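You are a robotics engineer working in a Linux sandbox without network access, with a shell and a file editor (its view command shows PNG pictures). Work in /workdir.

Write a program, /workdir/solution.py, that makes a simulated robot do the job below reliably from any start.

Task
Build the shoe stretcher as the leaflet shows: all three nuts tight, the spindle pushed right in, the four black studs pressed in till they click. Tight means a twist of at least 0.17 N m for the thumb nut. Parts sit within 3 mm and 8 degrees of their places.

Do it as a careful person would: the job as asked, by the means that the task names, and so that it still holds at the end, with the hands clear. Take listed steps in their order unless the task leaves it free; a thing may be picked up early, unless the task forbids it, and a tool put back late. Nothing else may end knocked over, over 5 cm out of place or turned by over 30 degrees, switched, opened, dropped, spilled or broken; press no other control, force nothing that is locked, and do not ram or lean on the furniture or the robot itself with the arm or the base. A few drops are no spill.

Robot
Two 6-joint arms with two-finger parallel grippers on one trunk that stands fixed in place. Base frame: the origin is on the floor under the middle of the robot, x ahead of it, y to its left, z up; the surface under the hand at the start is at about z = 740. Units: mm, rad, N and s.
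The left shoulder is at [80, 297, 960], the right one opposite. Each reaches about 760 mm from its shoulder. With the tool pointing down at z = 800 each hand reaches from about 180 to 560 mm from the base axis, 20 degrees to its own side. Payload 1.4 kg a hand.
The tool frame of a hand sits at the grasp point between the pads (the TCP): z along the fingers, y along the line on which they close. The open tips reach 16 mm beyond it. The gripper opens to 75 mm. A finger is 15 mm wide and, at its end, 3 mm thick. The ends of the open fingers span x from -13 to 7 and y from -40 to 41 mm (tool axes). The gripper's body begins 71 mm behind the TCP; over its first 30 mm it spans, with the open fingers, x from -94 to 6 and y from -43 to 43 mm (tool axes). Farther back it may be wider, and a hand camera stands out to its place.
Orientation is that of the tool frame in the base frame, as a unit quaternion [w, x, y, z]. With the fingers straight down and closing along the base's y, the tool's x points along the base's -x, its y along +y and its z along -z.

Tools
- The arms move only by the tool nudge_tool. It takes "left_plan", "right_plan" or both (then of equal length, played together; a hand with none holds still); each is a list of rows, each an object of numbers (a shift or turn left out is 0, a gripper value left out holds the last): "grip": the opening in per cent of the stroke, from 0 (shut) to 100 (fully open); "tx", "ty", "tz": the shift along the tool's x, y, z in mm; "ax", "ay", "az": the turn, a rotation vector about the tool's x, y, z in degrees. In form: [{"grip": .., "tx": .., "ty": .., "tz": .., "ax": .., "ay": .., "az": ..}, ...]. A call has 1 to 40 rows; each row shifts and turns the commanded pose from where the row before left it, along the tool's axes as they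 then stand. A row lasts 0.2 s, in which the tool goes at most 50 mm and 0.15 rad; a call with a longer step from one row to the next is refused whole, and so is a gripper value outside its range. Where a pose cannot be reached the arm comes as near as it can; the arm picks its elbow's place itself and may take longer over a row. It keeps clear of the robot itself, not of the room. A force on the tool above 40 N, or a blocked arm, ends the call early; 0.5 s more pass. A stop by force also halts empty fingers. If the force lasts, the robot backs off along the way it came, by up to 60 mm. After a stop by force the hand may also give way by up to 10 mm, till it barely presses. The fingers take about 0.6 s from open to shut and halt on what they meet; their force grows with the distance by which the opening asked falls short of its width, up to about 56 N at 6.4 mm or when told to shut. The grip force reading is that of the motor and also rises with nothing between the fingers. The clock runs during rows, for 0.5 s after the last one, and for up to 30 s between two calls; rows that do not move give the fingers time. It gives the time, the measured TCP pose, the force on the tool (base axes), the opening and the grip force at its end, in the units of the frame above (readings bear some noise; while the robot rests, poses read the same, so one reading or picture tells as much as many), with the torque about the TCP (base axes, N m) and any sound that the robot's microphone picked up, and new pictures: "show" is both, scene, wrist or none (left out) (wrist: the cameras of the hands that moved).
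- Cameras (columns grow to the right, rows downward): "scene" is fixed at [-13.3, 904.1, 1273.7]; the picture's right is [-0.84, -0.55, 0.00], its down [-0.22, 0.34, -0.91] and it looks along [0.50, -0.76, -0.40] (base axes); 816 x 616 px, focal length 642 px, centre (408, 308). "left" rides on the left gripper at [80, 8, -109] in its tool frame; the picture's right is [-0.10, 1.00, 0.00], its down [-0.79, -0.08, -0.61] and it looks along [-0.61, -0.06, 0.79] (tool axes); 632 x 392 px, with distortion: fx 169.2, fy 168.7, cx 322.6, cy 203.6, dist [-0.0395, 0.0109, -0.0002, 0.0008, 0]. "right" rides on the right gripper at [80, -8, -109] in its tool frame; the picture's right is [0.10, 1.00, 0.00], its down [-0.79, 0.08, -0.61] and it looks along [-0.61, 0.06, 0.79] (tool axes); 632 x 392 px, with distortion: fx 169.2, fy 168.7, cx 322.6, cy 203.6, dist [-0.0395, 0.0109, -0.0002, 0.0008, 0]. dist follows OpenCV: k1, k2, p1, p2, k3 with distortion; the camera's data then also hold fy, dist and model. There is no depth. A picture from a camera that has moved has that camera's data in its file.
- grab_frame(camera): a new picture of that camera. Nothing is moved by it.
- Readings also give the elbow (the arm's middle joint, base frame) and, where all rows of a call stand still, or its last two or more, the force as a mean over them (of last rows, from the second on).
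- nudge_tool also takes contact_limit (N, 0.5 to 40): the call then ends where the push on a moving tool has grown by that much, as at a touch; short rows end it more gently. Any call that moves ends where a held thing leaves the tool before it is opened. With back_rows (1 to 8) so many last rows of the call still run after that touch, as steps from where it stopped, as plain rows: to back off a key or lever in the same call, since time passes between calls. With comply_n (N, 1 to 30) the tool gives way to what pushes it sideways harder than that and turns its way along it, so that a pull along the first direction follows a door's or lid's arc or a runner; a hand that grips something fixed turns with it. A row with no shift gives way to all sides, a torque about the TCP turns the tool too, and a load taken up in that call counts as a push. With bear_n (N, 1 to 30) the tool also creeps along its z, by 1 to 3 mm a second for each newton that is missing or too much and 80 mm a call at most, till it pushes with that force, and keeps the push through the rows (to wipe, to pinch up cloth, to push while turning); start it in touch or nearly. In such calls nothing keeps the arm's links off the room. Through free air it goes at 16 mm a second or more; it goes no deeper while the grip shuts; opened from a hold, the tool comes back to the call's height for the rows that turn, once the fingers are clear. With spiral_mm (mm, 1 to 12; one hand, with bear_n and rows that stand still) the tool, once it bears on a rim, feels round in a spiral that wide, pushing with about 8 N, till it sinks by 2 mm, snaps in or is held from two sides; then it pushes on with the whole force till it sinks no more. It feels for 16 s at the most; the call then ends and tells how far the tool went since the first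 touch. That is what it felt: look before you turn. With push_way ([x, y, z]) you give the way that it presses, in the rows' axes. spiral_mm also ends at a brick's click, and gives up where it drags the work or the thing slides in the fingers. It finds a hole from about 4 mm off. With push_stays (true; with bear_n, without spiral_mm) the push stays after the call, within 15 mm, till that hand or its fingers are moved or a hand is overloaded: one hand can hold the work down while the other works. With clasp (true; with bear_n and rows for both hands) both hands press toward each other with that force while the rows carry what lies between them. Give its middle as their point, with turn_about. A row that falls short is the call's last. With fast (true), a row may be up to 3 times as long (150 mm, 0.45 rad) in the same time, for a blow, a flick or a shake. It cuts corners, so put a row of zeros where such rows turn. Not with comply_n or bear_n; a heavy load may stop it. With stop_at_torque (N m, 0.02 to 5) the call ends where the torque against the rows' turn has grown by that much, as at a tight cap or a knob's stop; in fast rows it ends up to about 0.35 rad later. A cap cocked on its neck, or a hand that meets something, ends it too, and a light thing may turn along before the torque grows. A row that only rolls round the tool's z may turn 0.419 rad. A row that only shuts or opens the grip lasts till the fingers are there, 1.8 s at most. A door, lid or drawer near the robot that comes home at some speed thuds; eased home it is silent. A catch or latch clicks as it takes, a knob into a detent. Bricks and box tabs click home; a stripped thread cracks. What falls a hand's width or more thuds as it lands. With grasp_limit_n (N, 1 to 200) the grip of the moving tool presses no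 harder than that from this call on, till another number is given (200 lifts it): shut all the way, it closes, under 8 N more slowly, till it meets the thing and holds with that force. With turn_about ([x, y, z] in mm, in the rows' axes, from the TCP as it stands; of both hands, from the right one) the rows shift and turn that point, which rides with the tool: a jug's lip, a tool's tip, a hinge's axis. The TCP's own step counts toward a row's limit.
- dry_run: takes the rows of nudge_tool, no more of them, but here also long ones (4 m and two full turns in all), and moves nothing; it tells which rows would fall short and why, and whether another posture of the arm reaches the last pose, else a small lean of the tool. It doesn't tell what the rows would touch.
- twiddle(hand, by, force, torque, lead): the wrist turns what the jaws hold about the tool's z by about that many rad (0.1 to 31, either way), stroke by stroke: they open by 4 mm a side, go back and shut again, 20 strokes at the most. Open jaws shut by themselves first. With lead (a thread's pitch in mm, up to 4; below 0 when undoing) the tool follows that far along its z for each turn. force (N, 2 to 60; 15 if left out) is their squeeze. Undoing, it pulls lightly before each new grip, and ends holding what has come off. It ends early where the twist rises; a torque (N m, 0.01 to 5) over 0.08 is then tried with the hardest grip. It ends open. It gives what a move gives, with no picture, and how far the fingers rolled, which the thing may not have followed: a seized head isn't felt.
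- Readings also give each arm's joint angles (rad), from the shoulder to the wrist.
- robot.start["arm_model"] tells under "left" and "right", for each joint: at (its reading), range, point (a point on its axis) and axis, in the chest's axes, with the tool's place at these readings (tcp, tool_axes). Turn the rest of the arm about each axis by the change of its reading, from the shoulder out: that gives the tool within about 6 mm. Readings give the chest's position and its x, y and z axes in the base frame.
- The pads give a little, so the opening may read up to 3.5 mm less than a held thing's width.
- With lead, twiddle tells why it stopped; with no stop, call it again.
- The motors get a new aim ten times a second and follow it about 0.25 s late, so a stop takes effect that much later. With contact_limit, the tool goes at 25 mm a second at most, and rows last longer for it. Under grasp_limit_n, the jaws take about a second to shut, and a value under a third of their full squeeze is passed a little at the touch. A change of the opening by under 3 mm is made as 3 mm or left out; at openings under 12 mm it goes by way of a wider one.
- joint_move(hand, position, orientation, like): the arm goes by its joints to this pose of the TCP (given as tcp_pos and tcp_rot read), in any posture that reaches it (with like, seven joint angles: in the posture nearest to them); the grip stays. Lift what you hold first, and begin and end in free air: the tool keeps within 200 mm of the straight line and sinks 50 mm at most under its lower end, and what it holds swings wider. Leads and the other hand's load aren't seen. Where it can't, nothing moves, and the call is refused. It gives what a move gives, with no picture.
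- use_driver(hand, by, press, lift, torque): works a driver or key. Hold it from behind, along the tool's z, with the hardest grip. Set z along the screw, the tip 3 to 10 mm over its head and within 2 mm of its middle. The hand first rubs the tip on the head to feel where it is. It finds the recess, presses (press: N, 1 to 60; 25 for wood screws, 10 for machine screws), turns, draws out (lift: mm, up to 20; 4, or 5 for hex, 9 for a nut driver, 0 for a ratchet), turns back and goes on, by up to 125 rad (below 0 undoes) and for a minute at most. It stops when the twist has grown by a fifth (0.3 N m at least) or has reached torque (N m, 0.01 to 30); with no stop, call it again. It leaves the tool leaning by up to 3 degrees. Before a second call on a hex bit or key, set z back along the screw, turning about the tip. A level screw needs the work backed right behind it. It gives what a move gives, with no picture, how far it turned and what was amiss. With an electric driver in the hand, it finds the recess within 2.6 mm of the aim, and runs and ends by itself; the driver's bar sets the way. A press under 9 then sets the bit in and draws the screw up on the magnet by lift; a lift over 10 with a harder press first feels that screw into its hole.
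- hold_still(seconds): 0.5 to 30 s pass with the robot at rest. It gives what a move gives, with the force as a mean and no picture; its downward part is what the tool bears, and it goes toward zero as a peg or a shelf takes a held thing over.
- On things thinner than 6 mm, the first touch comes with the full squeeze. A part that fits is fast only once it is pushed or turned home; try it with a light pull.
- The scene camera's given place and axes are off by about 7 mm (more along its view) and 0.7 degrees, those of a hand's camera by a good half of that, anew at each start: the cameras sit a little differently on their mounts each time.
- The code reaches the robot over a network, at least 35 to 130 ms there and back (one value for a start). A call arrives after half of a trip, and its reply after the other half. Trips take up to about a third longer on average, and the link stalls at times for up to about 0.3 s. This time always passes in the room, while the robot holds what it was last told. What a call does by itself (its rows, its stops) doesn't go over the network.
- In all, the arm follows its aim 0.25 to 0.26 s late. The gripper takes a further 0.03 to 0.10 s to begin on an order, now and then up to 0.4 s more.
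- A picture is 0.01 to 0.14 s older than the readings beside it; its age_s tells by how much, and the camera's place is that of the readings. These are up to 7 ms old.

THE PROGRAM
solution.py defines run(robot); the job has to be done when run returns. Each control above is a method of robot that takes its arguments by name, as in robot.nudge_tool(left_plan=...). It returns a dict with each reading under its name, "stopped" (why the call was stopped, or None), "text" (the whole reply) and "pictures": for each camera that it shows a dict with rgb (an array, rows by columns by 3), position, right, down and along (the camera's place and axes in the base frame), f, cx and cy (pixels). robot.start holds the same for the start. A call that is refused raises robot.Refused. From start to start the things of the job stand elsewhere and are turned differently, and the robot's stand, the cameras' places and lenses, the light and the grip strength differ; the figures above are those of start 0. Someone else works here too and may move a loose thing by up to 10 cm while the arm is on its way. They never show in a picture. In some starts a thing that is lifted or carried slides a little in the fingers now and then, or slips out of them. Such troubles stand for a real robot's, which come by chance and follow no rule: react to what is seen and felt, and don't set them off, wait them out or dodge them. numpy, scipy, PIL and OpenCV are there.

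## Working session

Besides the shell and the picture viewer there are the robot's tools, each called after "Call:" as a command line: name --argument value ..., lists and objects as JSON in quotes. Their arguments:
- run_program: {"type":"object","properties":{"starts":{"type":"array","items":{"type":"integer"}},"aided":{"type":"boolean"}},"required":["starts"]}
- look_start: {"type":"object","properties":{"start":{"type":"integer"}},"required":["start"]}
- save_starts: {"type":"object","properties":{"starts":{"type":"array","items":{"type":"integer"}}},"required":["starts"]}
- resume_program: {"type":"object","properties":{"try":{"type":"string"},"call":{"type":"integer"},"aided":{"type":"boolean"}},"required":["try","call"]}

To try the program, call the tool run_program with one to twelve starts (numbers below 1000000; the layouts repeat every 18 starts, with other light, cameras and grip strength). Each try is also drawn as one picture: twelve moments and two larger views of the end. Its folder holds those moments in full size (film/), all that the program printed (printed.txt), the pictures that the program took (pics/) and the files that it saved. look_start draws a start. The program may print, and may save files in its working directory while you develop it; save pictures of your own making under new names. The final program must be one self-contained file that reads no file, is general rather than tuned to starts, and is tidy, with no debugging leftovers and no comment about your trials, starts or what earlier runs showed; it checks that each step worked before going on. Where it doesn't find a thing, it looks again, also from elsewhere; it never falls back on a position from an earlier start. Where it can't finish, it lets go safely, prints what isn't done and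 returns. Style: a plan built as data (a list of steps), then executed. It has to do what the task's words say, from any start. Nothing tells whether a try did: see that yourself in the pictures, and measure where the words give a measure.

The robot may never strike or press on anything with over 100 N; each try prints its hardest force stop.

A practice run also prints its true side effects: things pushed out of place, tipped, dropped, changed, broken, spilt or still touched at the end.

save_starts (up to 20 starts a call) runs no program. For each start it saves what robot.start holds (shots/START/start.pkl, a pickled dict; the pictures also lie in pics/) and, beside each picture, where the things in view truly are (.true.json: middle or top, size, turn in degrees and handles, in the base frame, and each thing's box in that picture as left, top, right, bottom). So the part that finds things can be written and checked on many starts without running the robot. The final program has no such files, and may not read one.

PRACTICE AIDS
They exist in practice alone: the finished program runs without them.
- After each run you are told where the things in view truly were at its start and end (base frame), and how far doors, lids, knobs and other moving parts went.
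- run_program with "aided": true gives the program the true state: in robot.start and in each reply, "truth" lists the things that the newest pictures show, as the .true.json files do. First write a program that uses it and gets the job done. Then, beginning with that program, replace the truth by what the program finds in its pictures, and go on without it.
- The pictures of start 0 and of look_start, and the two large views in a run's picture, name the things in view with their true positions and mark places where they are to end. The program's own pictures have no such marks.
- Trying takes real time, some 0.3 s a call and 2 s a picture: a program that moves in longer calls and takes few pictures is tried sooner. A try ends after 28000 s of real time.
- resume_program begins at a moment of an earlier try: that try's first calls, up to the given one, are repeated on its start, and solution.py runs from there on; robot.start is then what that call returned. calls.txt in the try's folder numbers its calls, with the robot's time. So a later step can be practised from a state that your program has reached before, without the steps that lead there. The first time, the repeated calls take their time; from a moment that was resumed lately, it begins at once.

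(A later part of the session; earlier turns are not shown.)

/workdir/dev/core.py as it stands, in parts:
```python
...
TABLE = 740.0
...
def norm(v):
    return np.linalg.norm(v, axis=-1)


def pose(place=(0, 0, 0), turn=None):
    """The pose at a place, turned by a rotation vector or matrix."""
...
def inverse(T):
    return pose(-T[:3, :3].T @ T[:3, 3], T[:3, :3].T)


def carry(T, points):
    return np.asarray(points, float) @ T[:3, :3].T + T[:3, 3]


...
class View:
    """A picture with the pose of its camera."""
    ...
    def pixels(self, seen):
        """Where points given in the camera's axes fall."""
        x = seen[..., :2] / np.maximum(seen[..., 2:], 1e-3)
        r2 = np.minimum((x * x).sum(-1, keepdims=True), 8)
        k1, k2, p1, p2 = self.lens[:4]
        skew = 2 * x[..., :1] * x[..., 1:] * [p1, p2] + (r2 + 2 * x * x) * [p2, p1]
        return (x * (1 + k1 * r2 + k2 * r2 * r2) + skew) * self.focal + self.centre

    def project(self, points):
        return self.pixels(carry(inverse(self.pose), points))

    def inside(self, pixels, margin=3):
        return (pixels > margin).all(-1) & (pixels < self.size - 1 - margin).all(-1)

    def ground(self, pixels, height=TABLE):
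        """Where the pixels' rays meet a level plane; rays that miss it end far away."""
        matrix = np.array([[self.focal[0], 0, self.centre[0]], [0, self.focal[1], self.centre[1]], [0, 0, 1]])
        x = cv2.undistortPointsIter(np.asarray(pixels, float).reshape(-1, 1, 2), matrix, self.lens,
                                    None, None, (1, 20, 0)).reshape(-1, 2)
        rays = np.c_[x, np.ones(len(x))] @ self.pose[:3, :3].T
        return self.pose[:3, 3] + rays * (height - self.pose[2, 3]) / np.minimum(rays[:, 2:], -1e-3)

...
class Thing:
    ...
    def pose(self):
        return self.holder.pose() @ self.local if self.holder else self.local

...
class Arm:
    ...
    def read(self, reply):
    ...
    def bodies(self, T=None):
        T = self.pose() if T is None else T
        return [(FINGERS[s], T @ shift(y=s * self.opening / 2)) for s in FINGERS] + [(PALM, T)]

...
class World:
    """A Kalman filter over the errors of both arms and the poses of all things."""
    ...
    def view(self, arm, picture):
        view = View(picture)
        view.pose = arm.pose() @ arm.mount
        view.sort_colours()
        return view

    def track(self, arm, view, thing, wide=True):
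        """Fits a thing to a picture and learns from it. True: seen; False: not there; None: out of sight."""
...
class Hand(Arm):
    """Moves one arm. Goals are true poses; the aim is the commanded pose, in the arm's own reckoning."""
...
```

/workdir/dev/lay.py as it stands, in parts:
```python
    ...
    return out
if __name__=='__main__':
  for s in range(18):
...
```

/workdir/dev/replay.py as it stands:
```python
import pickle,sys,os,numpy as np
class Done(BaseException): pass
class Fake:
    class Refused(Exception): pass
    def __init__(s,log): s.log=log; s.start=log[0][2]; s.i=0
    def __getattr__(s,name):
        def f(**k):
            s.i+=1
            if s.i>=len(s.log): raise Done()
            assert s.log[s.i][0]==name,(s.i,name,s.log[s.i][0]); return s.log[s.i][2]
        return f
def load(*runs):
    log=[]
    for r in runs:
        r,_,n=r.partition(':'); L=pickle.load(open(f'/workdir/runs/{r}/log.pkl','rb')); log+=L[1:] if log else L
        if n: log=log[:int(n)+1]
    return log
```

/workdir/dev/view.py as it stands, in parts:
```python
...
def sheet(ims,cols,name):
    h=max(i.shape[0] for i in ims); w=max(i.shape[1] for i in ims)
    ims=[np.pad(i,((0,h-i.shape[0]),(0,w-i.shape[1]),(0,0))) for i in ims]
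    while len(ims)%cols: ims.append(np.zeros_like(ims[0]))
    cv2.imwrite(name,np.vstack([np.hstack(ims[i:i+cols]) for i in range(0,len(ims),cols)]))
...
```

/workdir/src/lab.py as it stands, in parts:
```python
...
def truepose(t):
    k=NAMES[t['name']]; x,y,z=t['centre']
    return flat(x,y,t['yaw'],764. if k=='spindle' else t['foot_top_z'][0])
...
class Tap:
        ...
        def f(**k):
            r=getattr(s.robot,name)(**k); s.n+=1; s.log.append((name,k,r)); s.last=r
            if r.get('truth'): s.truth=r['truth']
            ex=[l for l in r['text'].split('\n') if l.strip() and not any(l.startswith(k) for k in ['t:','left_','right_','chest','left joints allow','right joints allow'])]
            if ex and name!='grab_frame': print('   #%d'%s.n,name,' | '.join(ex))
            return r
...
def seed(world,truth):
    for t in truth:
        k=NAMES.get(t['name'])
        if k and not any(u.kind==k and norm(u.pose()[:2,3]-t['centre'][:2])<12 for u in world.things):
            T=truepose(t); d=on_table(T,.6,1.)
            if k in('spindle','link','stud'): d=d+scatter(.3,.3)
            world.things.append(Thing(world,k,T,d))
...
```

Call:
run_program --starts '[0,1,2,3,4,5,6,7,8,9,10,11]' --aided true

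```text
start 0: the program ran to its end; ended at 32 s after 13 calls; force stops 0; side effects: none; picture: runs/018_start0/film.png
truly, at the start (base frame, mm): stretcher frame middle [473.0, 122.0, 766.0], turned -100.0 degrees; left toe block middle [648.0, -169.0, 758.0], turned -105.0 degrees; right toe block middle [549.0, -120.0, 758.0], turned -106.0 degrees; brass bearing middle [715.0, 503.0, 755.0], turned -21.0 degrees; wedge middle [409.0, 319.0, 760.0], turned 163.0 degrees; heel block middle [481.0, 387.0, 757.0], turned -124.0 degrees; link plate middle [592.0, 283.0, 760.0], turned -3.0 degrees; spindle middle [658.0, 359.0, 764.0], turned -93.0 degrees; pressure stud middle [334.0, -91.0, 758.0], turned -90.0 degrees; pressure stud middle [334.0, -127.0, 758.0], turned -90.0 degrees; pressure stud middle [334.0, -163.0, 758.0], turned -90.0 degrees; pressure stud middle [333.0, -199.0, 758.0], turned -90.0 degrees; thumb nut middle [424.0, -143.0, 747.0], turned 97.0 degrees; thumb nut middle [421.0, -74.0, 747.0], turned 131.0 degrees; thumb nut middle [477.0, -318.0, 747.0], turned -124.0 degrees; black plug middle [362.0, -498.0, 746.0], turned -90.0 degrees
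truly, at the end (base frame, mm): stretcher frame middle [473.0, 122.0, 766.0], turned -100.0 degrees; left toe block middle [648.0, -169.0, 758.0], turned -105.0 degrees; right toe block middle [549.0, -120.0, 758.0], turned -106.0 degrees; brass bearing middle [715.0, 503.0, 755.0], turned -21.0 degrees; wedge middle [409.0, 319.0, 760.0], turned 163.0 degrees; heel block middle [481.0, 387.0, 757.0], turned -124.0 degrees; link plate middle [592.0, 283.0, 760.0], turned -3.0 degrees; spindle middle [658.0, 359.0, 764.0], turned -93.0 degrees; pressure stud middle [334.0, -91.0, 758.0], turned -90.0 degrees; pressure stud middle [334.0, -127.0, 758.0], turned -90.0 degrees; pressure stud middle [334.0, -163.0, 758.0], turned -90.0 degrees; pressure stud middle [333.0, -199.0, 758.0], turned -90.0 degrees; thumb nut middle [424.0, -143.0, 747.0], turned 97.0 degrees; thumb nut middle [421.0, -74.0, 747.0], turned 131.0 degrees; thumb nut middle [477.0, -318.0, 747.0], turned -124.0 degrees; black plug middle [362.0, -498.0, 746.0], turned -90.0 degrees

start 1: the program ran to its end; ended at 34 s after 13 calls; force stops 0; side effects: none; picture: runs/018_start1/film.png
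truly, at the start (base frame, mm): stretcher frame middle [328.0, 138.0, 766.0], turned -178.0 degrees; left toe block middle [563.0, -359.0, 758.0], turned -82.0 degrees; right toe block middle [448.0, -304.0, 758.0], turned -87.0 degrees; brass bearing middle [370.0, 43.0, 755.0], turned -62.0 degrees; wedge middle [283.0, 206.0, 760.0], turned 104.0 degrees; heel block middle [458.0, -39.0, 757.0], turned -155.0 degrees; link plate middle [528.0, 137.0, 760.0], turned 8.0 degrees; spindle middle [577.0, 224.0, 764.0], turned -82.0 degrees; pressure stud middle [237.0, -305.0, 758.0], turned -85.0 degrees; pressure stud middle [241.0, -340.0, 758.0], turned -85.0 degrees; pressure stud middle [244.0, -376.0, 758.0], turned -85.0 degrees; pressure stud middle [247.0, -412.0, 758.0], turned -85.0 degrees; thumb nut middle [348.0, -224.0, 747.0], turned -131.0 degrees; thumb nut middle [278.0, -235.0, 747.0], turned -63.0 degrees; thumb nut middle [380.0, -408.0, 747.0], turned -80.0 degrees; plug block middle [242.0, -358.0, 747.0], turned -85.0 degrees
truly, at the end (base frame, mm): stretcher frame middle [328.0, 138.0, 766.0], turned -178.0 degrees; left toe block middle [563.0, -359.0, 758.0], turned -82.0 degrees; right toe block middle [448.0, -304.0, 758.0], turned -87.0 degrees; brass bearing middle [370.0, 43.0, 755.0], turned -62.0 degrees; wedge middle [283.0, 206.0, 760.0], turned 104.0 degrees; heel block middle [458.0, -39.0, 757.0], turned -155.0 degrees; link plate middle [528.0, 137.0, 760.0], turned 8.0 degrees; spindle middle [577.0, 224.0, 764.0], turned -82.0 degrees; pressure stud middle [237.0, -305.0, 758.0], turned -85.0 degrees; pressure stud middle [241.0, -340.0, 758.0], turned -85.0 degrees; pressure stud middle [244.0, -376.0, 758.0],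 turned -85.0 degrees; pressure stud middle [247.0, -412.0, 758.0], turned -85.0 degrees; thumb nut middle [348.0, -224.0, 747.0], turned -131.0 degrees; thumb nut middle [278.0, -235.0, 747.0], turned -63.0 degrees; thumb nut middle [380.0, -408.0, 747.0], turned -80.0 degrees; black plug middle [262.0, -648.0, 746.0], turned -90.0 degrees

start 2: the program ran to its end; ended at 33 s after 13 calls; force stops 0; side effects: none; picture: runs/018_start2/film.png
truly, at the start (base frame, mm): stretcher frame middle [317.0, -83.0, 766.0], turned -145.0 degrees; left toe block middle [466.0, -279.0, 758.0], turned -94.0 degrees; right toe block middle [398.0, -293.0, 758.0], turned -94.0 degrees; brass bearing middle [231.0, 43.0, 755.0], turned -143.0 degrees; wedge middle [252.0, 250.0, 760.0], turned 16.0 degrees; heel block middle [307.0, 354.0, 757.0], turned -64.0 degrees; link plate middle [412.0, 89.0, 760.0], turned 7.0 degrees; spindle middle [463.0, 175.0, 764.0], turned -83.0 degrees; pressure stud middle [199.0, -232.0, 758.0], turned -66.0 degrees; pressure stud middle [214.0, -265.0, 758.0], turned -66.0 degrees; pressure stud middle [228.0, -298.0, 758.0], turned -66.0 degrees; pressure stud middle [243.0, -330.0, 758.0], turned -66.0 degrees; thumb nut middle [329.0, -205.0, 747.0], turned -92.0 degrees; thumb nut middle [337.0, -253.0, 747.0], turned -27.0 degrees; thumb nut middle [332.0, -363.0, 747.0], turned -6.0 degrees; plug block middle [221.0, -281.0, 747.0], turned -66.0 degrees
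truly, at the end (base frame, mm): stretcher frame middle [317.0, -83.0, 766.0], turned -145.0 degrees; left toe block middle [466.0, -279.0, 758.0], turned -94.0 degrees; right toe block middle [398.0, -293.0, 758.0], turned -94.0 degrees; wedge middle [252.0, 250.0, 760.0], turned 16.0 degrees; heel block middle [307.0, 354.0, 757.0], turned -64.0 degrees; link plate middle [412.0, 89.0, 760.0], turned 7.0 degrees; spindle middle [463.0, 175.0, 764.0], turned -83.0 degrees; pressure stud middle [214.0, -265.0, 758.0], turned -66.0 degrees; pressure stud middle [228.0, -298.0, 758.0], turned -66.0 degrees; pressure stud middle [243.0, -330.0, 758.0], turned -66.0 degrees; thumb nut middle [329.0, -205.0, 747.0], turned -92.0 degrees; thumb nut middle [337.0, -253.0, 747.0], turned -27.0 degrees; thumb nut middle [332.0, -363.0, 747.0], turned -6.0 degrees; black plug middle [212.0, -598.0, 746.0], turned -90.0 degrees; red plug middle [302.0, -590.0, 747.0], turned -90.0 degrees; plug block middle [221.0, -281.0, 747.0], turned -66.0 degrees

start 3: the program ran to its end; ended at 33 s after 13 calls; force stops 0; side effects: none; picture: runs/018_start3/film.png
truly, at the start (base frame, mm): stretcher frame middle [490.0, -87.0, 766.0], turned 83.0 degrees; left toe block middle [539.0, -315.0, 758.0], turned -98.0 degrees; right toe block middle [444.0, -319.0, 758.0], turned -85.0 degrees; brass bearing middle [610.0, 103.0, 755.0], turned -146.0 degrees; wedge middle [355.0, 139.0, 760.0], turned 167.0 degrees; heel block middle [254.0, -126.0, 757.0], turned -125.0 degrees; link plate middle [511.0, 202.0, 760.0], turned 8.0 degrees; spindle middle [560.0, 289.0, 764.0], turned -82.0 degrees; pressure stud middle [244.0, -221.0, 758.0], turned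 -83.0 degrees; pressure stud middle [248.0, -256.0, 758.0], turned -83.0 degrees; pressure stud middle [252.0, -292.0, 758.0], turned -83.0 degrees; pressure stud middle [257.0, -328.0, 758.0], turned -83.0 degrees; thumb nut middle [416.0, -94.0, 747.0], turned -160.0 degrees; thumb nut middle [356.0, -281.0, 747.0], turned 121.0 degrees; thumb nut middle [360.0, -331.0, 747.0], turned -148.0 degrees; plug block middle [250.0, -274.0, 747.0], turned -83.0 degrees
truly, at the end (base frame, mm): stretcher frame middle [490.0, -87.0, 766.0], turned 83.0 degrees; left toe block middle [539.0, -315.0, 758.0], turned -98.0 degrees; right toe block middle [444.0, -319.0, 758.0], turned -85.0 degrees; brass bearing middle [610.0, 103.0, 755.0], turned -146.0 degrees; wedge middle [355.0, 139.0, 760.0], turned 167.0 degrees; heel block middle [254.0, -126.0, 757.0], turned -125.0 degrees; link plate middle [511.0, 202.0, 760.0], turned 8.0 degrees; spindle middle [560.0, 289.0, 764.0], turned -82.0 degrees; pressure stud middle [244.0, -221.0, 758.0], turned -83.0 degrees; pressure stud middle [248.0, -256.0, 758.0], turned -83.0 degrees; pressure stud middle [252.0, -292.0, 758.0], turned -83.0 degrees; pressure stud middle [257.0, -328.0, 758.0], turned -83.0 degrees; thumb nut middle [416.0, -94.0, 747.0], turned -160.0 degrees; thumb nut middle [356.0, -281.0, 747.0], turned 121.0 degrees; thumb nut middle [360.0, -331.0, 747.0], turned -148.0 degrees; black plug middle [262.0, -648.0, 746.0], turned -90.0 degrees

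start 4: the program ran to its end; ended at 33 s after 13 calls; force stops 0; side effects: none; picture: runs/018_start4/film.png
truly, at the start (base frame, mm): stretcher frame middle [455.0, -56.0, 766.0], turned -8.0 degrees; left toe block middle [612.0, -354.0, 758.0], turned -127.0 degrees; right toe block middle [500.0, -205.0, 758.0], turned -104.0 degrees; brass bearing middle [316.0, 305.0, 755.0], turned -38.0 degrees; wedge middle [427.0, 73.0, 760.0], turned 17.0 degrees; heel block middle [419.0, 398.0, 757.0], turned 160.0 degrees; link plate middle [560.0, 147.0, 760.0], turned 9.0 degrees; spindle middle [608.0, 235.0, 764.0], turned -81.0 degrees; pressure stud middle [298.0, -223.0, 758.0], turned -95.0 degrees; pressure stud middle [295.0, -259.0, 758.0], turned -95.0 degrees; pressure stud middle [292.0, -295.0, 758.0], turned -95.0 degrees; pressure stud middle [288.0, -330.0, 758.0], turned -95.0 degrees; thumb nut middle [422.0, -211.0, 747.0], turned -46.0 degrees; thumb nut middle [366.0, -246.0, 747.0], turned 168.0 degrees; thumb nut middle [356.0, -339.0, 747.0], turned 147.0 degrees; plug block middle [293.0, -277.0, 747.0], turned -95.0 degrees
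truly, at the end (base frame, mm): stretcher frame middle [455.0, -56.0, 766.0], turned -8.0 degrees; left toe block middle [612.0, -354.0, 758.0], turned -127.0 degrees; right toe block middle [500.0, -205.0, 758.0], turned -104.0 degrees; brass bearing middle [316.0, 305.0, 755.0], turned -38.0 degrees; wedge middle [427.0, 73.0, 760.0], turned 17.0 degrees; heel block middle [419.0, 398.0, 757.0], turned 160.0 degrees; link plate middle [560.0, 147.0, 760.0], turned 9.0 degrees; spindle middle [608.0, 235.0, 764.0], turned -81.0 degrees; pressure stud middle [298.0, -223.0, 758.0], turned -95.0 degrees; pressure stud middle [295.0, -259.0, 758.0], turned -95.0 degrees; pressure stud middle [292.0, -295.0, 758.0], turned -95.0 degrees; pressure stud middle [288.0, -330.0, 758.0], turned -95.0 degrees; thumb nut middle [422.0, -211.0, 747.0], turned -46.0 degrees; thumb nut middle [366.0, -246.0, 747.0], turned 168.0 degrees; thumb nut middle [356.0, -339.0, 747.0], turned 147.0 degrees; black plug middle [312.0, -648.0, 746.0], turned -90.0 degrees

start 5: the program ran to its end; ended at 31 s after 13 calls; force stops 0; side effects: none; picture: runs/018_start5/film.png
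truly, at the start (base frame, mm): stretcher frame middle [557.0, -126.0, 766.0], turned 47.0 degrees; left toe block middle [616.0, -358.0, 758.0], turned -94.0 degrees; right toe block middle [498.0, -361.0, 758.0], turned -107.0 degrees; brass bearing middle [653.0, 147.0, 755.0], turned -141.0 degrees; wedge middle [683.0, 309.0, 760.0], turned 178.0 degrees; heel block middle [317.0, 33.0, 757.0], turned -33.0 degrees; link plate middle [526.0, 125.0, 760.0], turned 0.0 degrees; spindle middle [586.0, 204.0, 764.0], turned -90.0 degrees; pressure stud middle [340.0, -242.0, 758.0], turned -91.0 degrees; pressure stud middle [339.0, -278.0, 758.0], turned -91.0 degrees; pressure stud middle [339.0, -314.0, 758.0], turned -91.0 degrees; pressure stud middle [338.0, -350.0, 758.0], turned -91.0 degrees; thumb nut middle [315.0, -129.0, 747.0], turned -78.0 degrees; thumb nut middle [521.0, -261.0, 747.0], turned -80.0 degrees; thumb nut middle [397.0, -379.0, 747.0], turned -102.0 degrees; black plug middle [312.0, -648.0, 746.0], turned -90.0 degrees
truly, at the end (base frame, mm): stretcher frame middle [557.0, -126.0, 766.0], turned 47.0 degrees; left toe block middle [616.0, -358.0, 758.0], turned -94.0 degrees; right toe block middle [498.0, -361.0, 758.0], turned -107.0 degrees; brass bearing middle [653.0, 147.0, 755.0], turned -141.0 degrees; wedge middle [683.0, 309.0, 760.0], turned 178.0 degrees; link plate middle [526.0, 125.0, 760.0], turned 0.0 degrees; spindle middle [586.0, 204.0, 764.0], turned -90.0 degrees; pressure stud middle [340.0, -242.0, 758.0], turned -91.0 degrees; pressure stud middle [339.0, -278.0, 758.0], turned -91.0 degrees; pressure stud middle [339.0, -314.0, 758.0], turned -91.0 degrees; pressure stud middle [338.0, -350.0, 758.0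], turned -91.0 degrees; thumb nut middle [315.0, -129.0, 747.0], turned -78.0 degrees; thumb nut middle [521.0, -261.0, 747.0], turned -80.0 degrees; thumb nut middle [397.0, -379.0, 747.0], turned -102.0 degrees; black plug middle [312.0, -648.0, 746.0], turned -90.0 degrees; red plug middle [402.0, -640.0, 747.0], turned -90.0 degrees

start 6: the program ran to its end; ended at 33 s after 13 calls; force stops 0; side effects: none; picture: runs/018_start6/film.png
truly, at the start (base frame, mm): stretcher frame middle [461.0, 3.0, 766.0], turned 123.0 degrees; left toe block middle [561.0, -212.0, 758.0], turned -68.0 degrees; right toe block middle [426.0, -194.0, 758.0], turned -77.0 degrees; brass bearing middle [318.0, 16.0, 755.0], turned 46.0 degrees; wedge middle [283.0, 298.0, 760.0], turned 121.0 degrees; heel block middle [364.0, 222.0, 757.0], turned 110.0 degrees; link plate middle [502.0, 293.0, 760.0], turned 8.0 degrees; spindle middle [552.0, 379.0, 764.0], turned -82.0 degrees; pressure stud middle [242.0, -156.0, 758.0], turned -94.0 degrees; pressure stud middle [240.0, -192.0, 758.0], turned -94.0 degrees; pressure stud middle [238.0, -228.0, 758.0], turned -94.0 degrees; pressure stud middle [235.0, -264.0, 758.0], turned -94.0 degrees; thumb nut middle [254.0, -78.0, 747.0], turned -112.0 degrees; thumb nut middle [352.0, -148.0, 747.0], turned -157.0 degrees; thumb nut middle [469.0, -382.0, 747.0], turned 157.0 degrees; plug block middle [239.0, -210.0, 747.0], turned -94.0 degrees
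truly, at the end (base frame, mm): stretcher frame middle [461.0, 3.0, 766.0], turned 123.0 degrees; left toe block middle [561.0, -212.0, 758.0], turned -68.0 degrees; right toe block middle [426.0, -194.0, 758.0], turned -77.0 degrees; brass bearing middle [318.0, 16.0, 755.0], turned 46.0 degrees; heel block middle [364.0, 222.0, 757.0], turned 110.0 degrees; link plate middle [502.0, 293.0, 760.0], turned 8.0 degrees; spindle middle [552.0, 379.0, 764.0], turned -82.0 degrees; pressure stud middle [238.0, -228.0, 758.0], turned -94.0 degrees; pressure stud middle [235.0, -264.0, 758.0], turned -94.0 degrees; thumb nut middle [254.0, -78.0, 747.0], turned -112.0 degrees; thumb nut middle [352.0, -148.0, 747.0], turned -157.0 degrees; thumb nut middle [469.0, -382.0, 747.0], turned 157.0 degrees; black plug middle [262.0, -548.0, 746.0], turned -90.0 degrees; red plug middle [352.0, -540.0, 747.0], turned -90.0 degrees; plug block middle [239.0, -210.0, 747.0], turned -94.0 degrees; spindle board middle [509.0, 364.0, 753.0], turned -82.0 degrees

start 7: the program ran to its end; ended at 33 s after 13 calls; force stops 0; side effects: none; picture: runs/018_start7/film.png
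truly, at the start (base frame, mm): stretcher frame middle [461.0, -177.0, 766.0], turned -177.0 degrees; left toe block middle [657.0, -302.0, 758.0], turned -91.0 degrees; right toe block middle [565.0, -386.0, 758.0], turned -87.0 degrees; brass bearing middle [763.0, 200.0, 755.0], turned -20.0 degrees; wedge middle [385.0, 340.0, 760.0], turned 176.0 degrees; heel block middle [561.0, -92.0, 757.0], turned 165.0 degrees; link plate middle [496.0, 68.0, 760.0], turned 9.0 degrees; spindle middle [544.0, 156.0, 764.0], turned -81.0 degrees; pressure stud middle [376.0, -353.0, 758.0], turned -90.0 degrees; pressure stud middle [375.0, -389.0, 758.0], turned -90.0 degrees; pressure stud middle [375.0, -425.0, 758.0], turned -90.0 degrees; pressure stud middle [375.0, -461.0, 758.0], turned -90.0 degrees; thumb nut middle [538.0, -283.0, 747.0], turned -149.0 degrees; thumb nut middle [371.0, -242.0, 747.0], turned -93.0 degrees; thumb nut middle [479.0, -417.0, 747.0], turned -117.0 degrees; black plug middle [362.0, -698.0, 746.0], turned -90.0 degrees
truly, at the end (base frame, mm): stretcher frame middle [461.0, -177.0, 766.0], turned -177.0 degrees; left toe block middle [657.0, -302.0, 758.0], turned -91.0 degrees; right toe block middle [565.0, -386.0, 758.0], turned -87.0 degrees; brass bearing middle [763.0, 200.0, 755.0], turned -20.0 degrees; wedge middle [385.0, 340.0, 760.0], turned 176.0 degrees; heel block middle [561.0, -92.0, 757.0], turned 165.0 degrees; link plate middle [496.0, 68.0, 760.0], turned 9.0 degrees; spindle middle [544.0, 156.0, 764.0], turned -81.0 degrees; pressure stud middle [376.0, -353.0, 758.0], turned -90.0 degrees; pressure stud middle [375.0, -389.0, 758.0], turned -90.0 degrees; pressure stud middle [375.0, -425.0, 758.0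], turned -90.0 degrees; pressure stud middle [375.0, -461.0, 758.0], turned -90.0 degrees; thumb nut middle [538.0, -283.0, 747.0], turned -149.0 degrees; thumb nut middle [371.0, -242.0, 747.0], turned -93.0 degrees; thumb nut middle [479.0, -417.0, 747.0], turned -117.0 degrees; plug block middle [375.0, -407.0, 747.0], turned -90.0 degrees

start 8: the program ran to its end; ended at 33 s after 13 calls; force stops 0; side effects: none; picture: runs/018_start8/film.png
truly, at the start (base frame, mm): stretcher frame middle [545.0, 51.0, 766.0], turned 105.0 degrees; left toe block middle [721.0, -158.0, 758.0], turned -66.0 degrees; right toe block middle [587.0, -254.0, 758.0], turned -74.0 degrees; brass bearing middle [437.0, 97.0, 755.0], turned 12.0 degrees; wedge middle [484.0, 262.0, 760.0], turned 172.0 degrees; heel block middle [422.0, -10.0, 757.0], turned 87.0 degrees; link plate middle [613.0, 263.0, 760.0], turned -25.0 degrees; spindle middle [703.0, 309.0, 764.0], turned -115.0 degrees; pressure stud middle [408.0, -144.0, 758.0], turned -77.0 degrees; pressure stud middle [416.0, -179.0, 758.0], turned -77.0 degrees; pressure stud middle [424.0, -214.0, 758.0], turned -77.0 degrees; pressure stud middle [432.0, -249.0, 758.0], turned -77.0 degrees; thumb nut middle [603.0, -128.0, 747.0], turned 72.0 degrees; thumb nut middle [450.0, -310.0, 747.0], turned -164.0 degrees; thumb nut middle [557.0, -434.0, 747.0], turned 139.0 degrees; black plug middle [412.0, -598.0, 746.0], turned -90.0 degrees
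truly, at the end (base frame, mm): stretcher frame middle [545.0, 51.0, 766.0], turned 105.0 degrees; left toe block middle [721.0, -158.0, 758.0], turned -66.0 degrees; right toe block middle [587.0, -254.0, 758.0], turned -74.0 degrees; brass bearing middle [437.0, 97.0, 755.0], turned 12.0 degrees; wedge middle [484.0, 262.0, 760.0], turned 172.0 degrees; heel block middle [422.0, -10.0, 757.0], turned 87.0 degrees; link plate middle [613.0, 263.0, 760.0], turned -25.0 degrees; spindle middle [703.0, 309.0, 764.0], turned -115.0 degrees; pressure stud middle [408.0, -144.0, 758.0], turned -77.0 degrees; pressure stud middle [416.0, -179.0, 758.0], turned -77.0 degrees; pressure stud middle [424.0, -214.0, 758.0], turned -77.0 degrees; pressure stud middle [432.0, -249.0, 758.0], turned -77.0 degrees; thumb nut middle [603.0, -128.0, 747.0], turned 72.0 degrees; thumb nut middle [450.0, -310.0, 747.0], turned -164.0 degrees; thumb nut middle [557.0, -434.0, 747.0], turned 139.0 degrees; black plug middle [412.0, -598.0, 746.0], turned -90.0 degrees

start 9: the program ran to its end; ended at 32 s after 13 calls; force stops 0; side effects: none; picture: runs/018_start9/film.png
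truly, at the start (base frame, mm): stretcher frame middle [550.0, -10.0, 766.0], turned 8.0 degrees; left toe block middle [624.0, -219.0, 758.0], turned -113.0 degrees; right toe block middle [527.0, -296.0, 758.0], turned -80.0 degrees; brass bearing middle [399.0, 140.0, 755.0], turned -179.0 degrees; wedge middle [349.0, 88.0, 760.0], turned 130.0 degrees; heel block middle [385.0, 262.0, 757.0], turned -131.0 degrees; link plate middle [603.0, 250.0, 760.0], turned 18.0 degrees; spindle middle [637.0, 344.0, 764.0], turned -72.0 degrees; pressure stud middle [358.0, -175.0, 758.0], turned -76.0 degrees; pressure stud middle [367.0, -210.0, 758.0], turned -76.0 degrees; pressure stud middle [376.0, -245.0, 758.0], turned -76.0 degrees; pressure stud middle [385.0, -279.0, 758.0], turned -76.0 degrees; thumb nut middle [487.0, -95.0, 747.0], turned 56.0 degrees; thumb nut middle [530.0, -172.0, 747.0], turned -86.0 degrees; thumb nut middle [436.0, -337.0, 747.0], turned -82.0 degrees; black plug middle [362.0, -598.0, 746.0], turned -90.0 degrees
truly, at the end (base frame, mm): stretcher frame middle [550.0, -10.0, 766.0], turned 8.0 degrees; left toe block middle [624.0, -219.0, 758.0], turned -113.0 degrees; right toe block middle [527.0, -296.0, 758.0], turned -80.0 degrees; wedge middle [349.0, 88.0, 760.0], turned 130.0 degrees; heel block middle [385.0, 262.0, 757.0], turned -131.0 degrees; link plate middle [603.0, 250.0, 760.0], turned 18.0 degrees; spindle middle [637.0, 344.0, 764.0], turned -72.0 degrees; pressure stud middle [358.0, -175.0, 758.0], turned -76.0 degrees; pressure stud middle [367.0, -210.0, 758.0], turned -76.0 degrees; pressure stud middle [376.0, -245.0, 758.0], turned -76.0 degrees; pressure stud middle [385.0, -279.0, 758.0], turned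 -76.0 degrees; thumb nut middle [487.0, -95.0, 747.0], turned 56.0 degrees; thumb nut middle [530.0, -172.0, 747.0], turned -86.0 degrees; thumb nut middle [436.0, -337.0, 747.0], turned -82.0 degrees; black plug middle [362.0, -598.0, 746.0], turned -90.0 degrees; red plug middle [452.0, -590.0, 747.0], turned -90.0 degrees

start 10: the program ran to its end; ended at 32 s after 13 calls; force stops 0; side effects: none; picture: runs/018_start10/film.png
truly, at the start (base frame, mm): stretcher frame middle [500.0, 65.0, 766.0], turned 56.0 degrees; left toe block middle [578.0, -276.0, 758.0], turned -90.0 degrees; right toe block middle [510.0, -284.0, 758.0], turned -90.0 degrees; brass bearing middle [337.0, 227.0, 755.0], turned 73.0 degrees; wedge middle [331.0, 77.0, 760.0], turned 8.0 degrees; heel block middle [384.0, 377.0, 757.0], turned 3.0 degrees; link plate middle [506.0, 250.0, 760.0], turned -4.0 degrees; spindle middle [572.0, 325.0, 764.0], turned -94.0 degrees; pressure stud middle [305.0, -184.0, 758.0], turned -89.0 degrees; pressure stud middle [306.0, -220.0, 758.0], turned -89.0 degrees; pressure stud middle [306.0, -256.0, 758.0], turned -89.0 degrees; pressure stud middle [307.0, -292.0, 758.0], turned -89.0 degrees; thumb nut middle [386.0, -129.0, 747.0], turned -72.0 degrees; thumb nut middle [397.0, -325.0, 747.0], turned 113.0 degrees; thumb nut middle [511.0, -421.0, 747.0], turned -6.0 degrees; plug block middle [306.0, -238.0, 747.0], turned -89.0 degrees
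truly, at the end (base frame, mm): stretcher frame middle [500.0, 65.0, 766.0], turned 56.0 degrees; left toe block middle [578.0, -276.0, 758.0], turned -90.0 degrees; right toe block middle [510.0, -284.0, 758.0], turned -90.0 degrees; brass bearing middle [337.0, 227.0, 755.0], turned 73.0 degrees; wedge middle [331.0, 77.0, 760.0], turned 8.0 degrees; heel block middle [384.0, 377.0, 757.0], turned 3.0 degrees; link plate middle [506.0, 250.0, 760.0], turned -4.0 degrees; spindle middle [572.0, 325.0, 764.0], turned -94.0 degrees; pressure stud middle [305.0, -184.0, 758.0], turned -89.0 degrees; pressure stud middle [306.0, -220.0, 758.0], turned -89.0 degrees; pressure stud middle [306.0, -256.0, 758.0], turned -89.0 degrees; pressure stud middle [307.0, -292.0, 758.0], turned -89.0 degrees; thumb nut middle [386.0, -129.0, 747.0], turned -72.0 degrees; thumb nut middle [397.0, -325.0, 747.0], turned 113.0 degrees; thumb nut middle [511.0, -421.0, 747.0], turned -6.0 degrees; black plug middle [312.0, -598.0, 746.0], turned -90.0 degrees

start 11: the program ran to its end; ended at 33 s after 13 calls; force stops 0; side effects: none; picture: runs/018_start11/film.png
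truly, at the start (base frame, mm): stretcher frame middle [495.0, -68.0, 766.0], turned 2.0 degrees; left toe block middle [638.0, -241.0, 758.0], turned -110.0 degrees; right toe block middle [544.0, -229.0, 758.0], turned -95.0 degrees; brass bearing middle [489.0, 132.0, 755.0], turned -95.0 degrees; wedge middle [450.0, 329.0, 760.0], turned 128.0 degrees; heel block middle [664.0, 142.0, 757.0], turned 64.0 degrees; link plate middle [592.0, 309.0, 760.0], turned -3.0 degrees; spindle middle [658.0, 385.0, 764.0], turned -93.0 degrees; pressure stud middle [343.0, -172.0, 758.0], turned -79.0 degrees; pressure stud middle [349.0, -207.0, 758.0], turned -79.0 degrees; pressure stud middle [356.0, -243.0, 758.0], turned -79.0 degrees; pressure stud middle [363.0, -278.0, 758.0], turned -79.0 degrees; thumb nut middle [433.0, -160.0, 747.0], turned -57.0 degrees; thumb nut middle [483.0, -177.0, 747.0], turned 154.0 degrees; thumb nut middle [430.0, -372.0, 747.0], turned 37.0 degrees; plug block middle [353.0, -225.0, 747.0], turned -79.0 degrees
truly, at the end (base frame, mm): stretcher frame middle [495.0, -68.0, 766.0], turned 2.0 degrees; left toe block middle [638.0, -241.0, 758.0], turned -110.0 degrees; right toe block middle [544.0, -229.0, 758.0], turned -95.0 degrees; brass bearing middle [489.0, 132.0, 755.0], turned -95.0 degrees; wedge middle [450.0, 329.0, 760.0], turned 128.0 degrees; heel block middle [664.0, 142.0, 757.0], turned 64.0 degrees; link plate middle [592.0, 309.0, 760.0], turned -3.0 degrees; spindle middle [658.0, 385.0, 764.0], turned -93.0 degrees; pressure stud middle [343.0, -172.0, 758.0], turned -79.0 degrees; pressure stud middle [349.0, -207.0, 758.0], turned -79.0 degrees; pressure stud middle [356.0, -243.0, 758.0], turned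 -79.0 degrees; pressure stud middle [363.0, -278.0, 758.0], turned -79.0 degrees; thumb nut middle [433.0, -160.0, 747.0], turned -57.0 degrees; thumb nut middle [483.0, -177.0, 747.0], turned 154.0 degrees; thumb nut middle [430.0, -372.0, 747.0], turned 37.0 degrees; black plug middle [362.0, -548.0, 746.0], turned -90.0 degrees
```

```bash
cd /workdir/dev; export OMP_NUM_THREADS=1 OPENBLAS_NUM_THREADS=1; python - <<'E'
from replay import *
from view import sheet
import cv2
L=load('018_start7'); ims=[]
for n,k,r in L[1:]:
    for p in (r.get('pictures') or {}).values(): ims.append(np.ascontiguousarray(p['rgb'][::-1,::-1,::-1]))
sheet(ims[:9],3,'../w/a.png')
names={}
for s in range(12):
  for n,k,r in load(f'018_start{s}'):
    for t in r.get('truth') or []:
        if t['name'] in('spindle board',) or 'leaf' in t['name'] or 'sheet' in t['name']: names[(s,t['name'])]=(t['centre'],t['yaw'],t['size'] if 'size' in t else 0)
        names.setdefault(t['name'],1)
for k,v in names.items(): print(k,v)
E
```

```text
stretcher frame 1
left toe block 1
right toe block 1
brass bearing 1
wedge 1
heel block 1
link plate 1
spindle 1
pressure stud 1
thumb nut 1
black plug 1
(0, 'spindle board') ([613.0, 352.0, 753.0], -93.0, [240.0, 130.0, 26.0])
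spindle board 1
plug block 1
red plug 1
(1, 'spindle board') ([535.0, 209.0, 753.0], -82.0, [240.0, 130.0, 26.0])
(1, 'leaflet') ([759.0, -28.0, 873.0], -91.0, [420.0, 193.0, 265.0])
leaflet 1
(2, 'spindle board') ([420.0, 161.0, 753.0], -83.0, [240.0, 130.0, 26.0])
(2, 'leaflet') ([663.0, -70.0, 873.0], -104.0, [420.0, 193.0, 265.0])
(3, 'spindle board') ([517.0, 273.0, 753.0], -82.0, [240.0, 130.0, 26.0])
(3, 'leaflet') ([737.0, -155.0, 873.0], -95.0, [420.0, 193.0, 265.0])
(4, 'spindle board') ([566.0, 219.0, 753.0], -81.0, [240.0, 130.0, 26.0])
(5, 'spindle board') ([542.0, 195.0, 753.0], -90.0, [240.0, 130.0, 26.0])
(6, 'spindle board') ([509.0, 364.0, 753.0], -82.0, [240.0, 130.0, 26.0])
(7, 'spindle board') ([502.0, 140.0, 753.0], -81.0, [240.0, 130.0, 26.0])
(8, 'spindle board') ([659.0, 320.0, 753.0], -115.0, [240.0, 130.0, 26.0])
(9, 'spindle board') ([597.0, 322.0, 753.0], -72.0, [240.0, 130.0, 26.0])
(9, 'leaflet') ([851.0, 11.0, 873.0], -86.0, [420.0, 193.0, 265.0])
(10, 'spindle board') ([527.0, 319.0, 753.0], -94.0, [240.0, 130.0, 26.0])
(11, 'spindle board') ([613.0, 378.0, 753.0], -93.0, [240.0, 130.0, 26.0])
```

View /workdir/w/a.png

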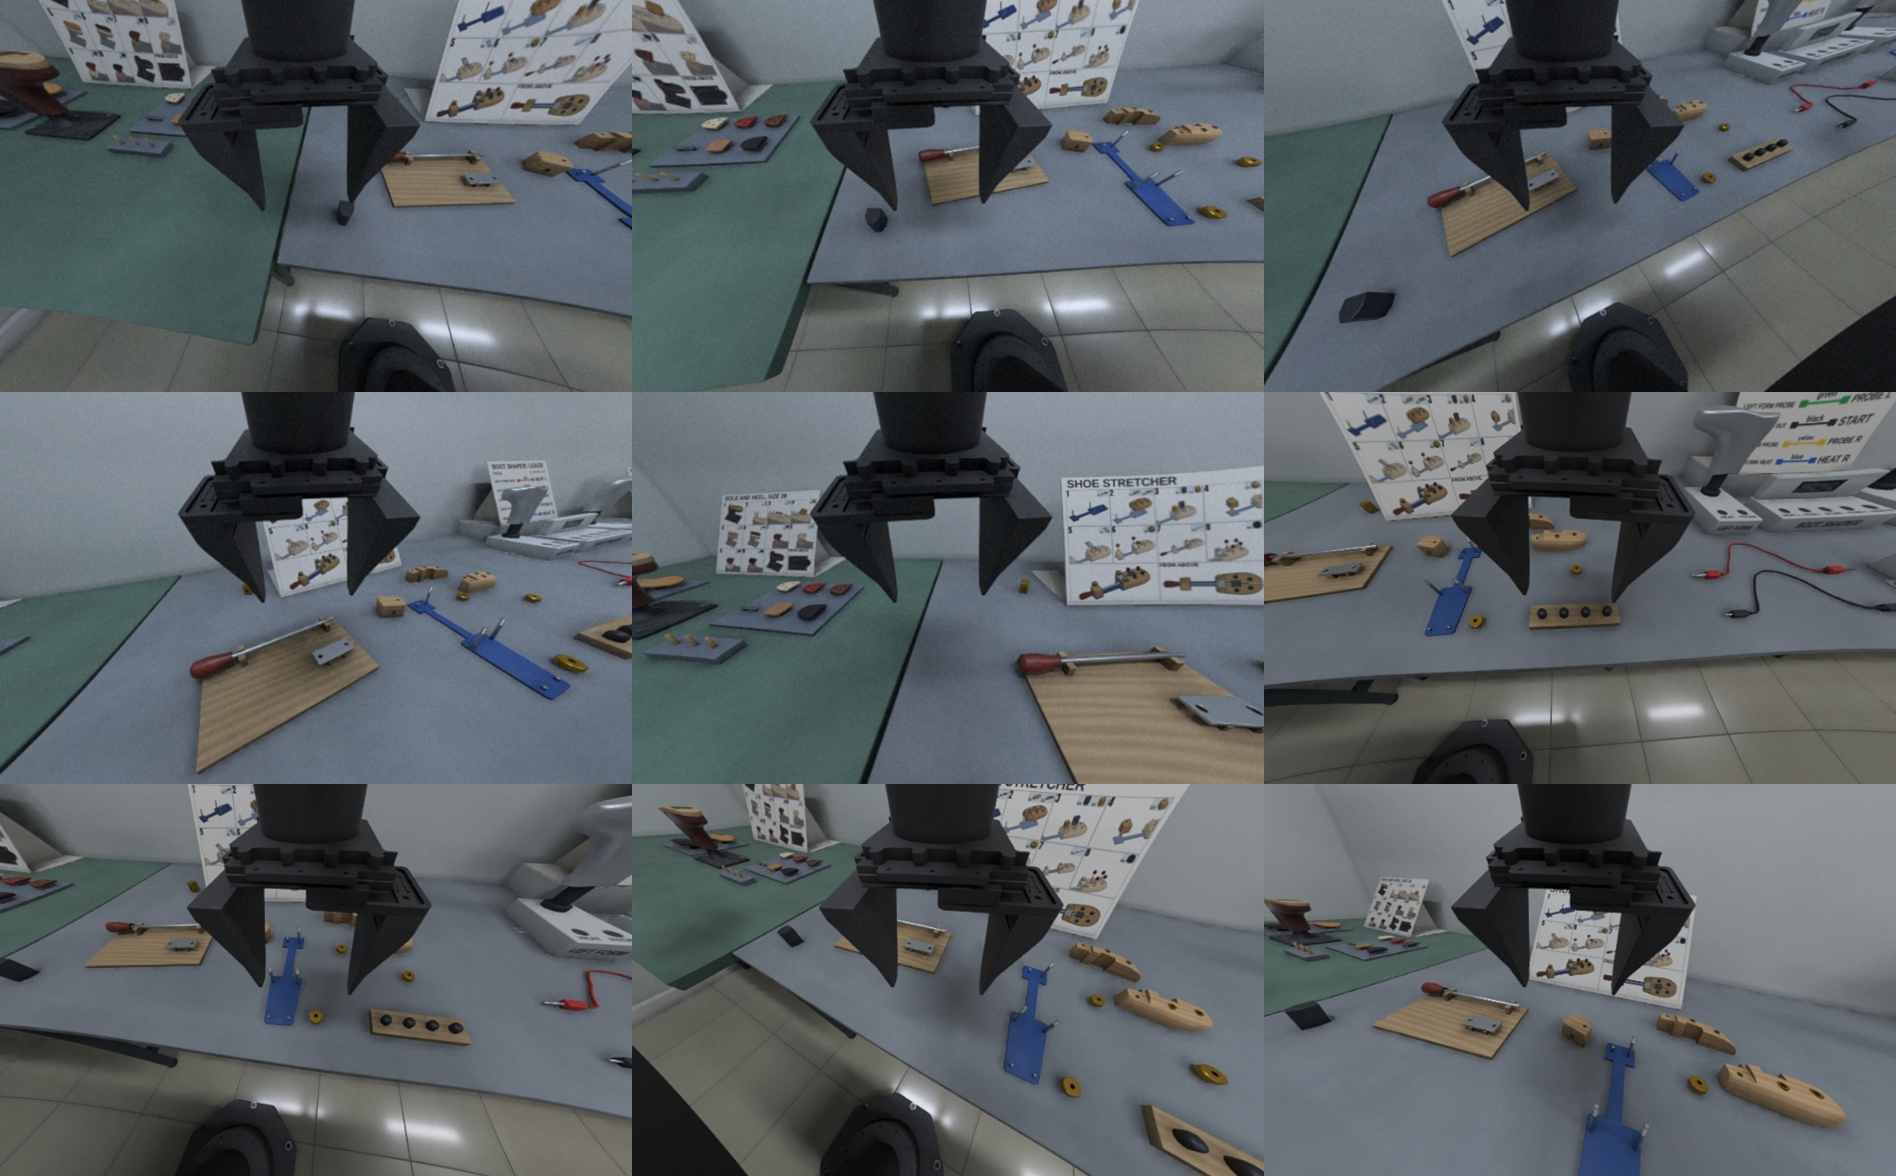

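```bash
cd /workdir/dev; export OMP_NUM_THREADS=1 OPENBLAS_NUM_THREADS=1; cat > cstat.py <<'E'
from replay import *
exec(open('core.py').read()); exec(open('../src/lab.py').read())
import time
def alltruth(log):
    out=[]
    for n,k,r in log:
        for t in r.get('truth') or []:
            if not any(u['name']==t['name'] and norm(np.subtract(u['centre'],t['centre']))<8 for u in out): out.append(t)
    return out
def sil(view,shape,T):
    m=np.zeros(view.size[::-1],np.uint8)
    for c in shape.corners:
        seen=carry(inverse(view.pose)@T,c)
        if seen[:,2].min()>5: cv2.fillConvexPoly(m,cv2.convexHull((view.pixels(seen)*8).astype(np.int32)),1,cv2.LINE_8,3)
    return m
if __name__=='__main__':
  data={}
  for s in range(12):
    log=load(f'018_start{s}'); fk=Fake(log); w=World(); L,R=Hand(w,'left',fk),Hand(w,'right',fk); w.arms=[L,R]
    tr=alltruth(log); seed(w,tr); t0=time.time()
    B=[truepose(t) for t in tr if t['name']=='spindle board'][0]
    print(s,[(t.kind,(inverse(B)@t.pose())[:3,3].round(1).tolist()) for t in w.things if t.kind in('link','spindle')])
    for rep in range(1):
      for n,k,r in log[1:]:
        for a in w.arms: a.read(r)
        for a in w.arms:
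            p=(r.get('pictures') or {}).get(a.name)
            if not p: continue
            v=w.view(a,p); eye=v.pose[:3,3]
            ok=[t for t in sorted(w.things,key=lambda t:norm(t.pose()[:3,3]-eye)/t.shape.radius) if w.track(a,v,t,wide=False)]
            light=np.log(v.image); ms={t:sil(v,t.shape,t.pose()) for t in w.things}
            hand=sum(sil(v,*b) for b in a.bodies())>0
            g=np.mgrid[420:560:10,-250:200:10].reshape(2,-1).T; px=v.project(np.c_[g,np.full(len(g),TABLE)]); px=px[v.inside(px)].astype(int)
            busy=cv2.dilate((sum(ms.values())+hand>0).astype(np.uint8),np.ones((9,9)))
            px=px[busy[px[:,1],px[:,0]]==0]
            if len(px)<30: continue
            ref=np.median(light[px[:,1],px[:,0]],0); data.setdefault('table',[]).append(light[px[:,1],px[:,0]]-ref); data.setdefault('ref',[]).append(ref[None])
            for t in ok:
                others=sum(m for u,m in ms.items() if u is not t and u.kind not in('board','rack'))+hand
                m=cv2.erode(ms[t],np.ones((3,3)))&(cv2.dilate((others>0).astype(np.uint8),np.ones((3,3)))==0)
                data.setdefault(t.kind,[]).append(light[m>0]-ref)
    print('  ',time.time()-t0)
  for k,d in data.items():
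    d=np.vstack(d); f=np.c_[d[:,0]-d[:,2],d.mean(1),d[:,0]-2*d[:,1]+d[:,2]]
    print(f'{k:10}',len(d),*[f'{n}{np.percentile(f[:,i],[2,10,50,90,98])}' for i,n in enumerate(('warm','lev','red'))])
E
python cstat.py
```

```text
0 [('link', [70.0, -17.4, 18.0]), ('spindle', [-9.3, 44.6, 24.0])]
   2.4285261631011963
1 [('link', [70.3, -17.0, 18.0]), ('spindle', [-9.0, 43.7, 24.0])]
   2.5290579795837402
2 [('link', [70.5, -16.7, 18.0]), ('spindle', [-8.7, 44.4, 24.0])]
   2.0926015377044678
3 [('link', [69.5, -15.8, 18.0]), ('spindle', [-9.9, 44.8, 24.0])]
   3.453641891479492
4 [('link', [70.2, -17.2, 18.0]), ('spindle', [-9.2, 44.0, 24.0])]
   2.622532367706299
5 [('link', [70.0, -16.0, 18.0]), ('spindle', [-9.0, 44.0, 24.0])]
   2.5359954833984375
6 [('link', [69.3, -16.8, 18.0]), ('spindle', [-8.9, 44.7, 24.0])]
   2.6430866718292236
7 [('link', [70.2, -17.2, 18.0]), ('spindle', [-9.2, 44.0, 24.0])]
   2.435944080352783
8 [('link', [71.1, -17.6, 18.0]), ('spindle', [-8.6, 44.5, 24.0])]
   3.4355013370513916
9 [('link', [70.3, -16.5, 18.0]), ('spindle', [-8.6, 44.8, 24.0])]
   3.7551605701446533
10 [('link', [70.3, -16.1, 18.0]), ('spindle', [-9.1, 44.5, 24.0])]
   3.770989418029785
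11 [('link', [70.0, -17.4, 18.0]), ('spindle', [-9.3, 44.6, 24.0])]
   2.3351566791534424
table      33817 warm[-0.02 -0.01  0.    0.01  0.02] lev[-0.23 -0.12  0.    0.06  0.11] red[-0.02 -0.01  0.    0.01  0.02]
ref        119 warm[-0.24 -0.19 -0.11 -0.04  0.02] lev[4.76 4.84 4.99 5.15 5.19] red[-0.07 -0.05 -0.02  0.01  0.02]
board      492736 warm[0.28 0.39 0.43 0.46 0.47] lev[-0.63 -0.34 -0.04  0.08  0.15] red[-0.11 -0.1  -0.08 -0.06 -0.03]
frame      238590 warm[-0.73 -0.69 -0.59 -0.34 -0.01] lev[-0.73 -0.53 -0.37 -0.24  0.04] red[0.02 0.1  0.14 0.16 0.18]
right toe  153931 warm[0.33 0.41 0.47 0.51 0.74] lev[-0.63 -0.41 -0.02  0.17  0.24] red[-0.25 -0.1  -0.07 -0.04 -0.02]
left toe   94945 warm[0.31 0.4  0.48 0.53 0.62] lev[-0.91 -0.7  -0.4   0.06  0.16] red[-0.15 -0.09 -0.06 -0.03 -0.01]
heel       86266 warm[0.28 0.39 0.46 0.51 0.53] lev[-0.81 -0.61 -0.13  0.13  0.21] red[-0.1  -0.09 -0.06 -0.03 -0.01]
wedge      41630 warm[-0.09 -0.07 -0.04 -0.01  0.01] lev[-1.23 -1.1  -0.87 -0.54 -0.44] red[-0.03 -0.01  0.02  0.06  0.08]
nut        43372 warm[0.48 0.66 0.97 1.12 1.22] lev[-1.15 -0.84 -0.43 -0.23 -0.04] red[-0.7  -0.62 -0.5  -0.29 -0.18]
rack       131134 warm[0.27 0.36 0.41 0.44 0.46] lev[-0.7  -0.38 -0.09  0.03  0.1 ] red[-0.1  -0.09 -0.07 -0.05 -0.03]
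stud       32586 warm[0.02 0.04 0.11 0.29 0.39] lev[-1.33 -1.21 -0.9  -0.58 -0.45] red[-0.07 -0.04  0.01  0.05  0.07]
spindle    28250 warm[0.02 0.05 0.43 0.72 0.79] lev[-1.04 -0.85 -0.38  0.2   0.38] red[-0.05 -0.01  0.26  0.5   0.54]
link       26582 warm[0.01 0.02 0.05 0.13 0.2 ] lev[-0.46 -0.2  -0.01  0.11  0.19] red[-0.03 -0.02 -0.01  0.01  0.02]
bearing    25480 warm[0.35 0.54 0.92 1.12 1.16] lev[-1.14 -0.84 -0.59 -0.25  0.34] red[-0.65 -0.61 -0.48 -0.22 -0.11]
```

```bash
cd /workdir/dev; export OMP_NUM_THREADS=1 OPENBLAS_NUM_THREADS=1; python - <<'E'
from replay import *
from view import sheet
exec(open('core.py').read())
ims=[]
for s,i in ((7,5),(1,10),(2,4),(9,5)):
    L=load(f'018_start{s}'); n,k,r=L[i+1]
    p=list(r['pictures'].values())[0]; v=View(p); light=np.log(v.image)
    grid = np.mgrid[10:v.size[0]:12, 10:v.size[1] // 2:8].reshape(2, -1).T; spots=v.ground(grid)
    tones=light[grid[:,1],grid[:,0]][(spots[:,0]>400)&(spots[:,0]<800)&(abs(spots[:,1])<330)]
    tone=tones[np.argsort(tones[:,0]-tones[:,2])[len(tones)//3]]; tone=np.median(tones[np.ptp(tones-tone,axis=1)<.06],0)
    l=light-tone; f=[l[...,0]-l[...,2],l.mean(2)]
    ims+=[p['rgb'][::-1,::-1,::-1]]+[cv2.applyColorMap(np.clip(128+x*256,0,255).astype(np.uint8)[::-1,::-1],cv2.COLORMAP_TURBO) for x in f]
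sheet(ims,3,'../w/a.png')
E
```

```text
(no output)
```

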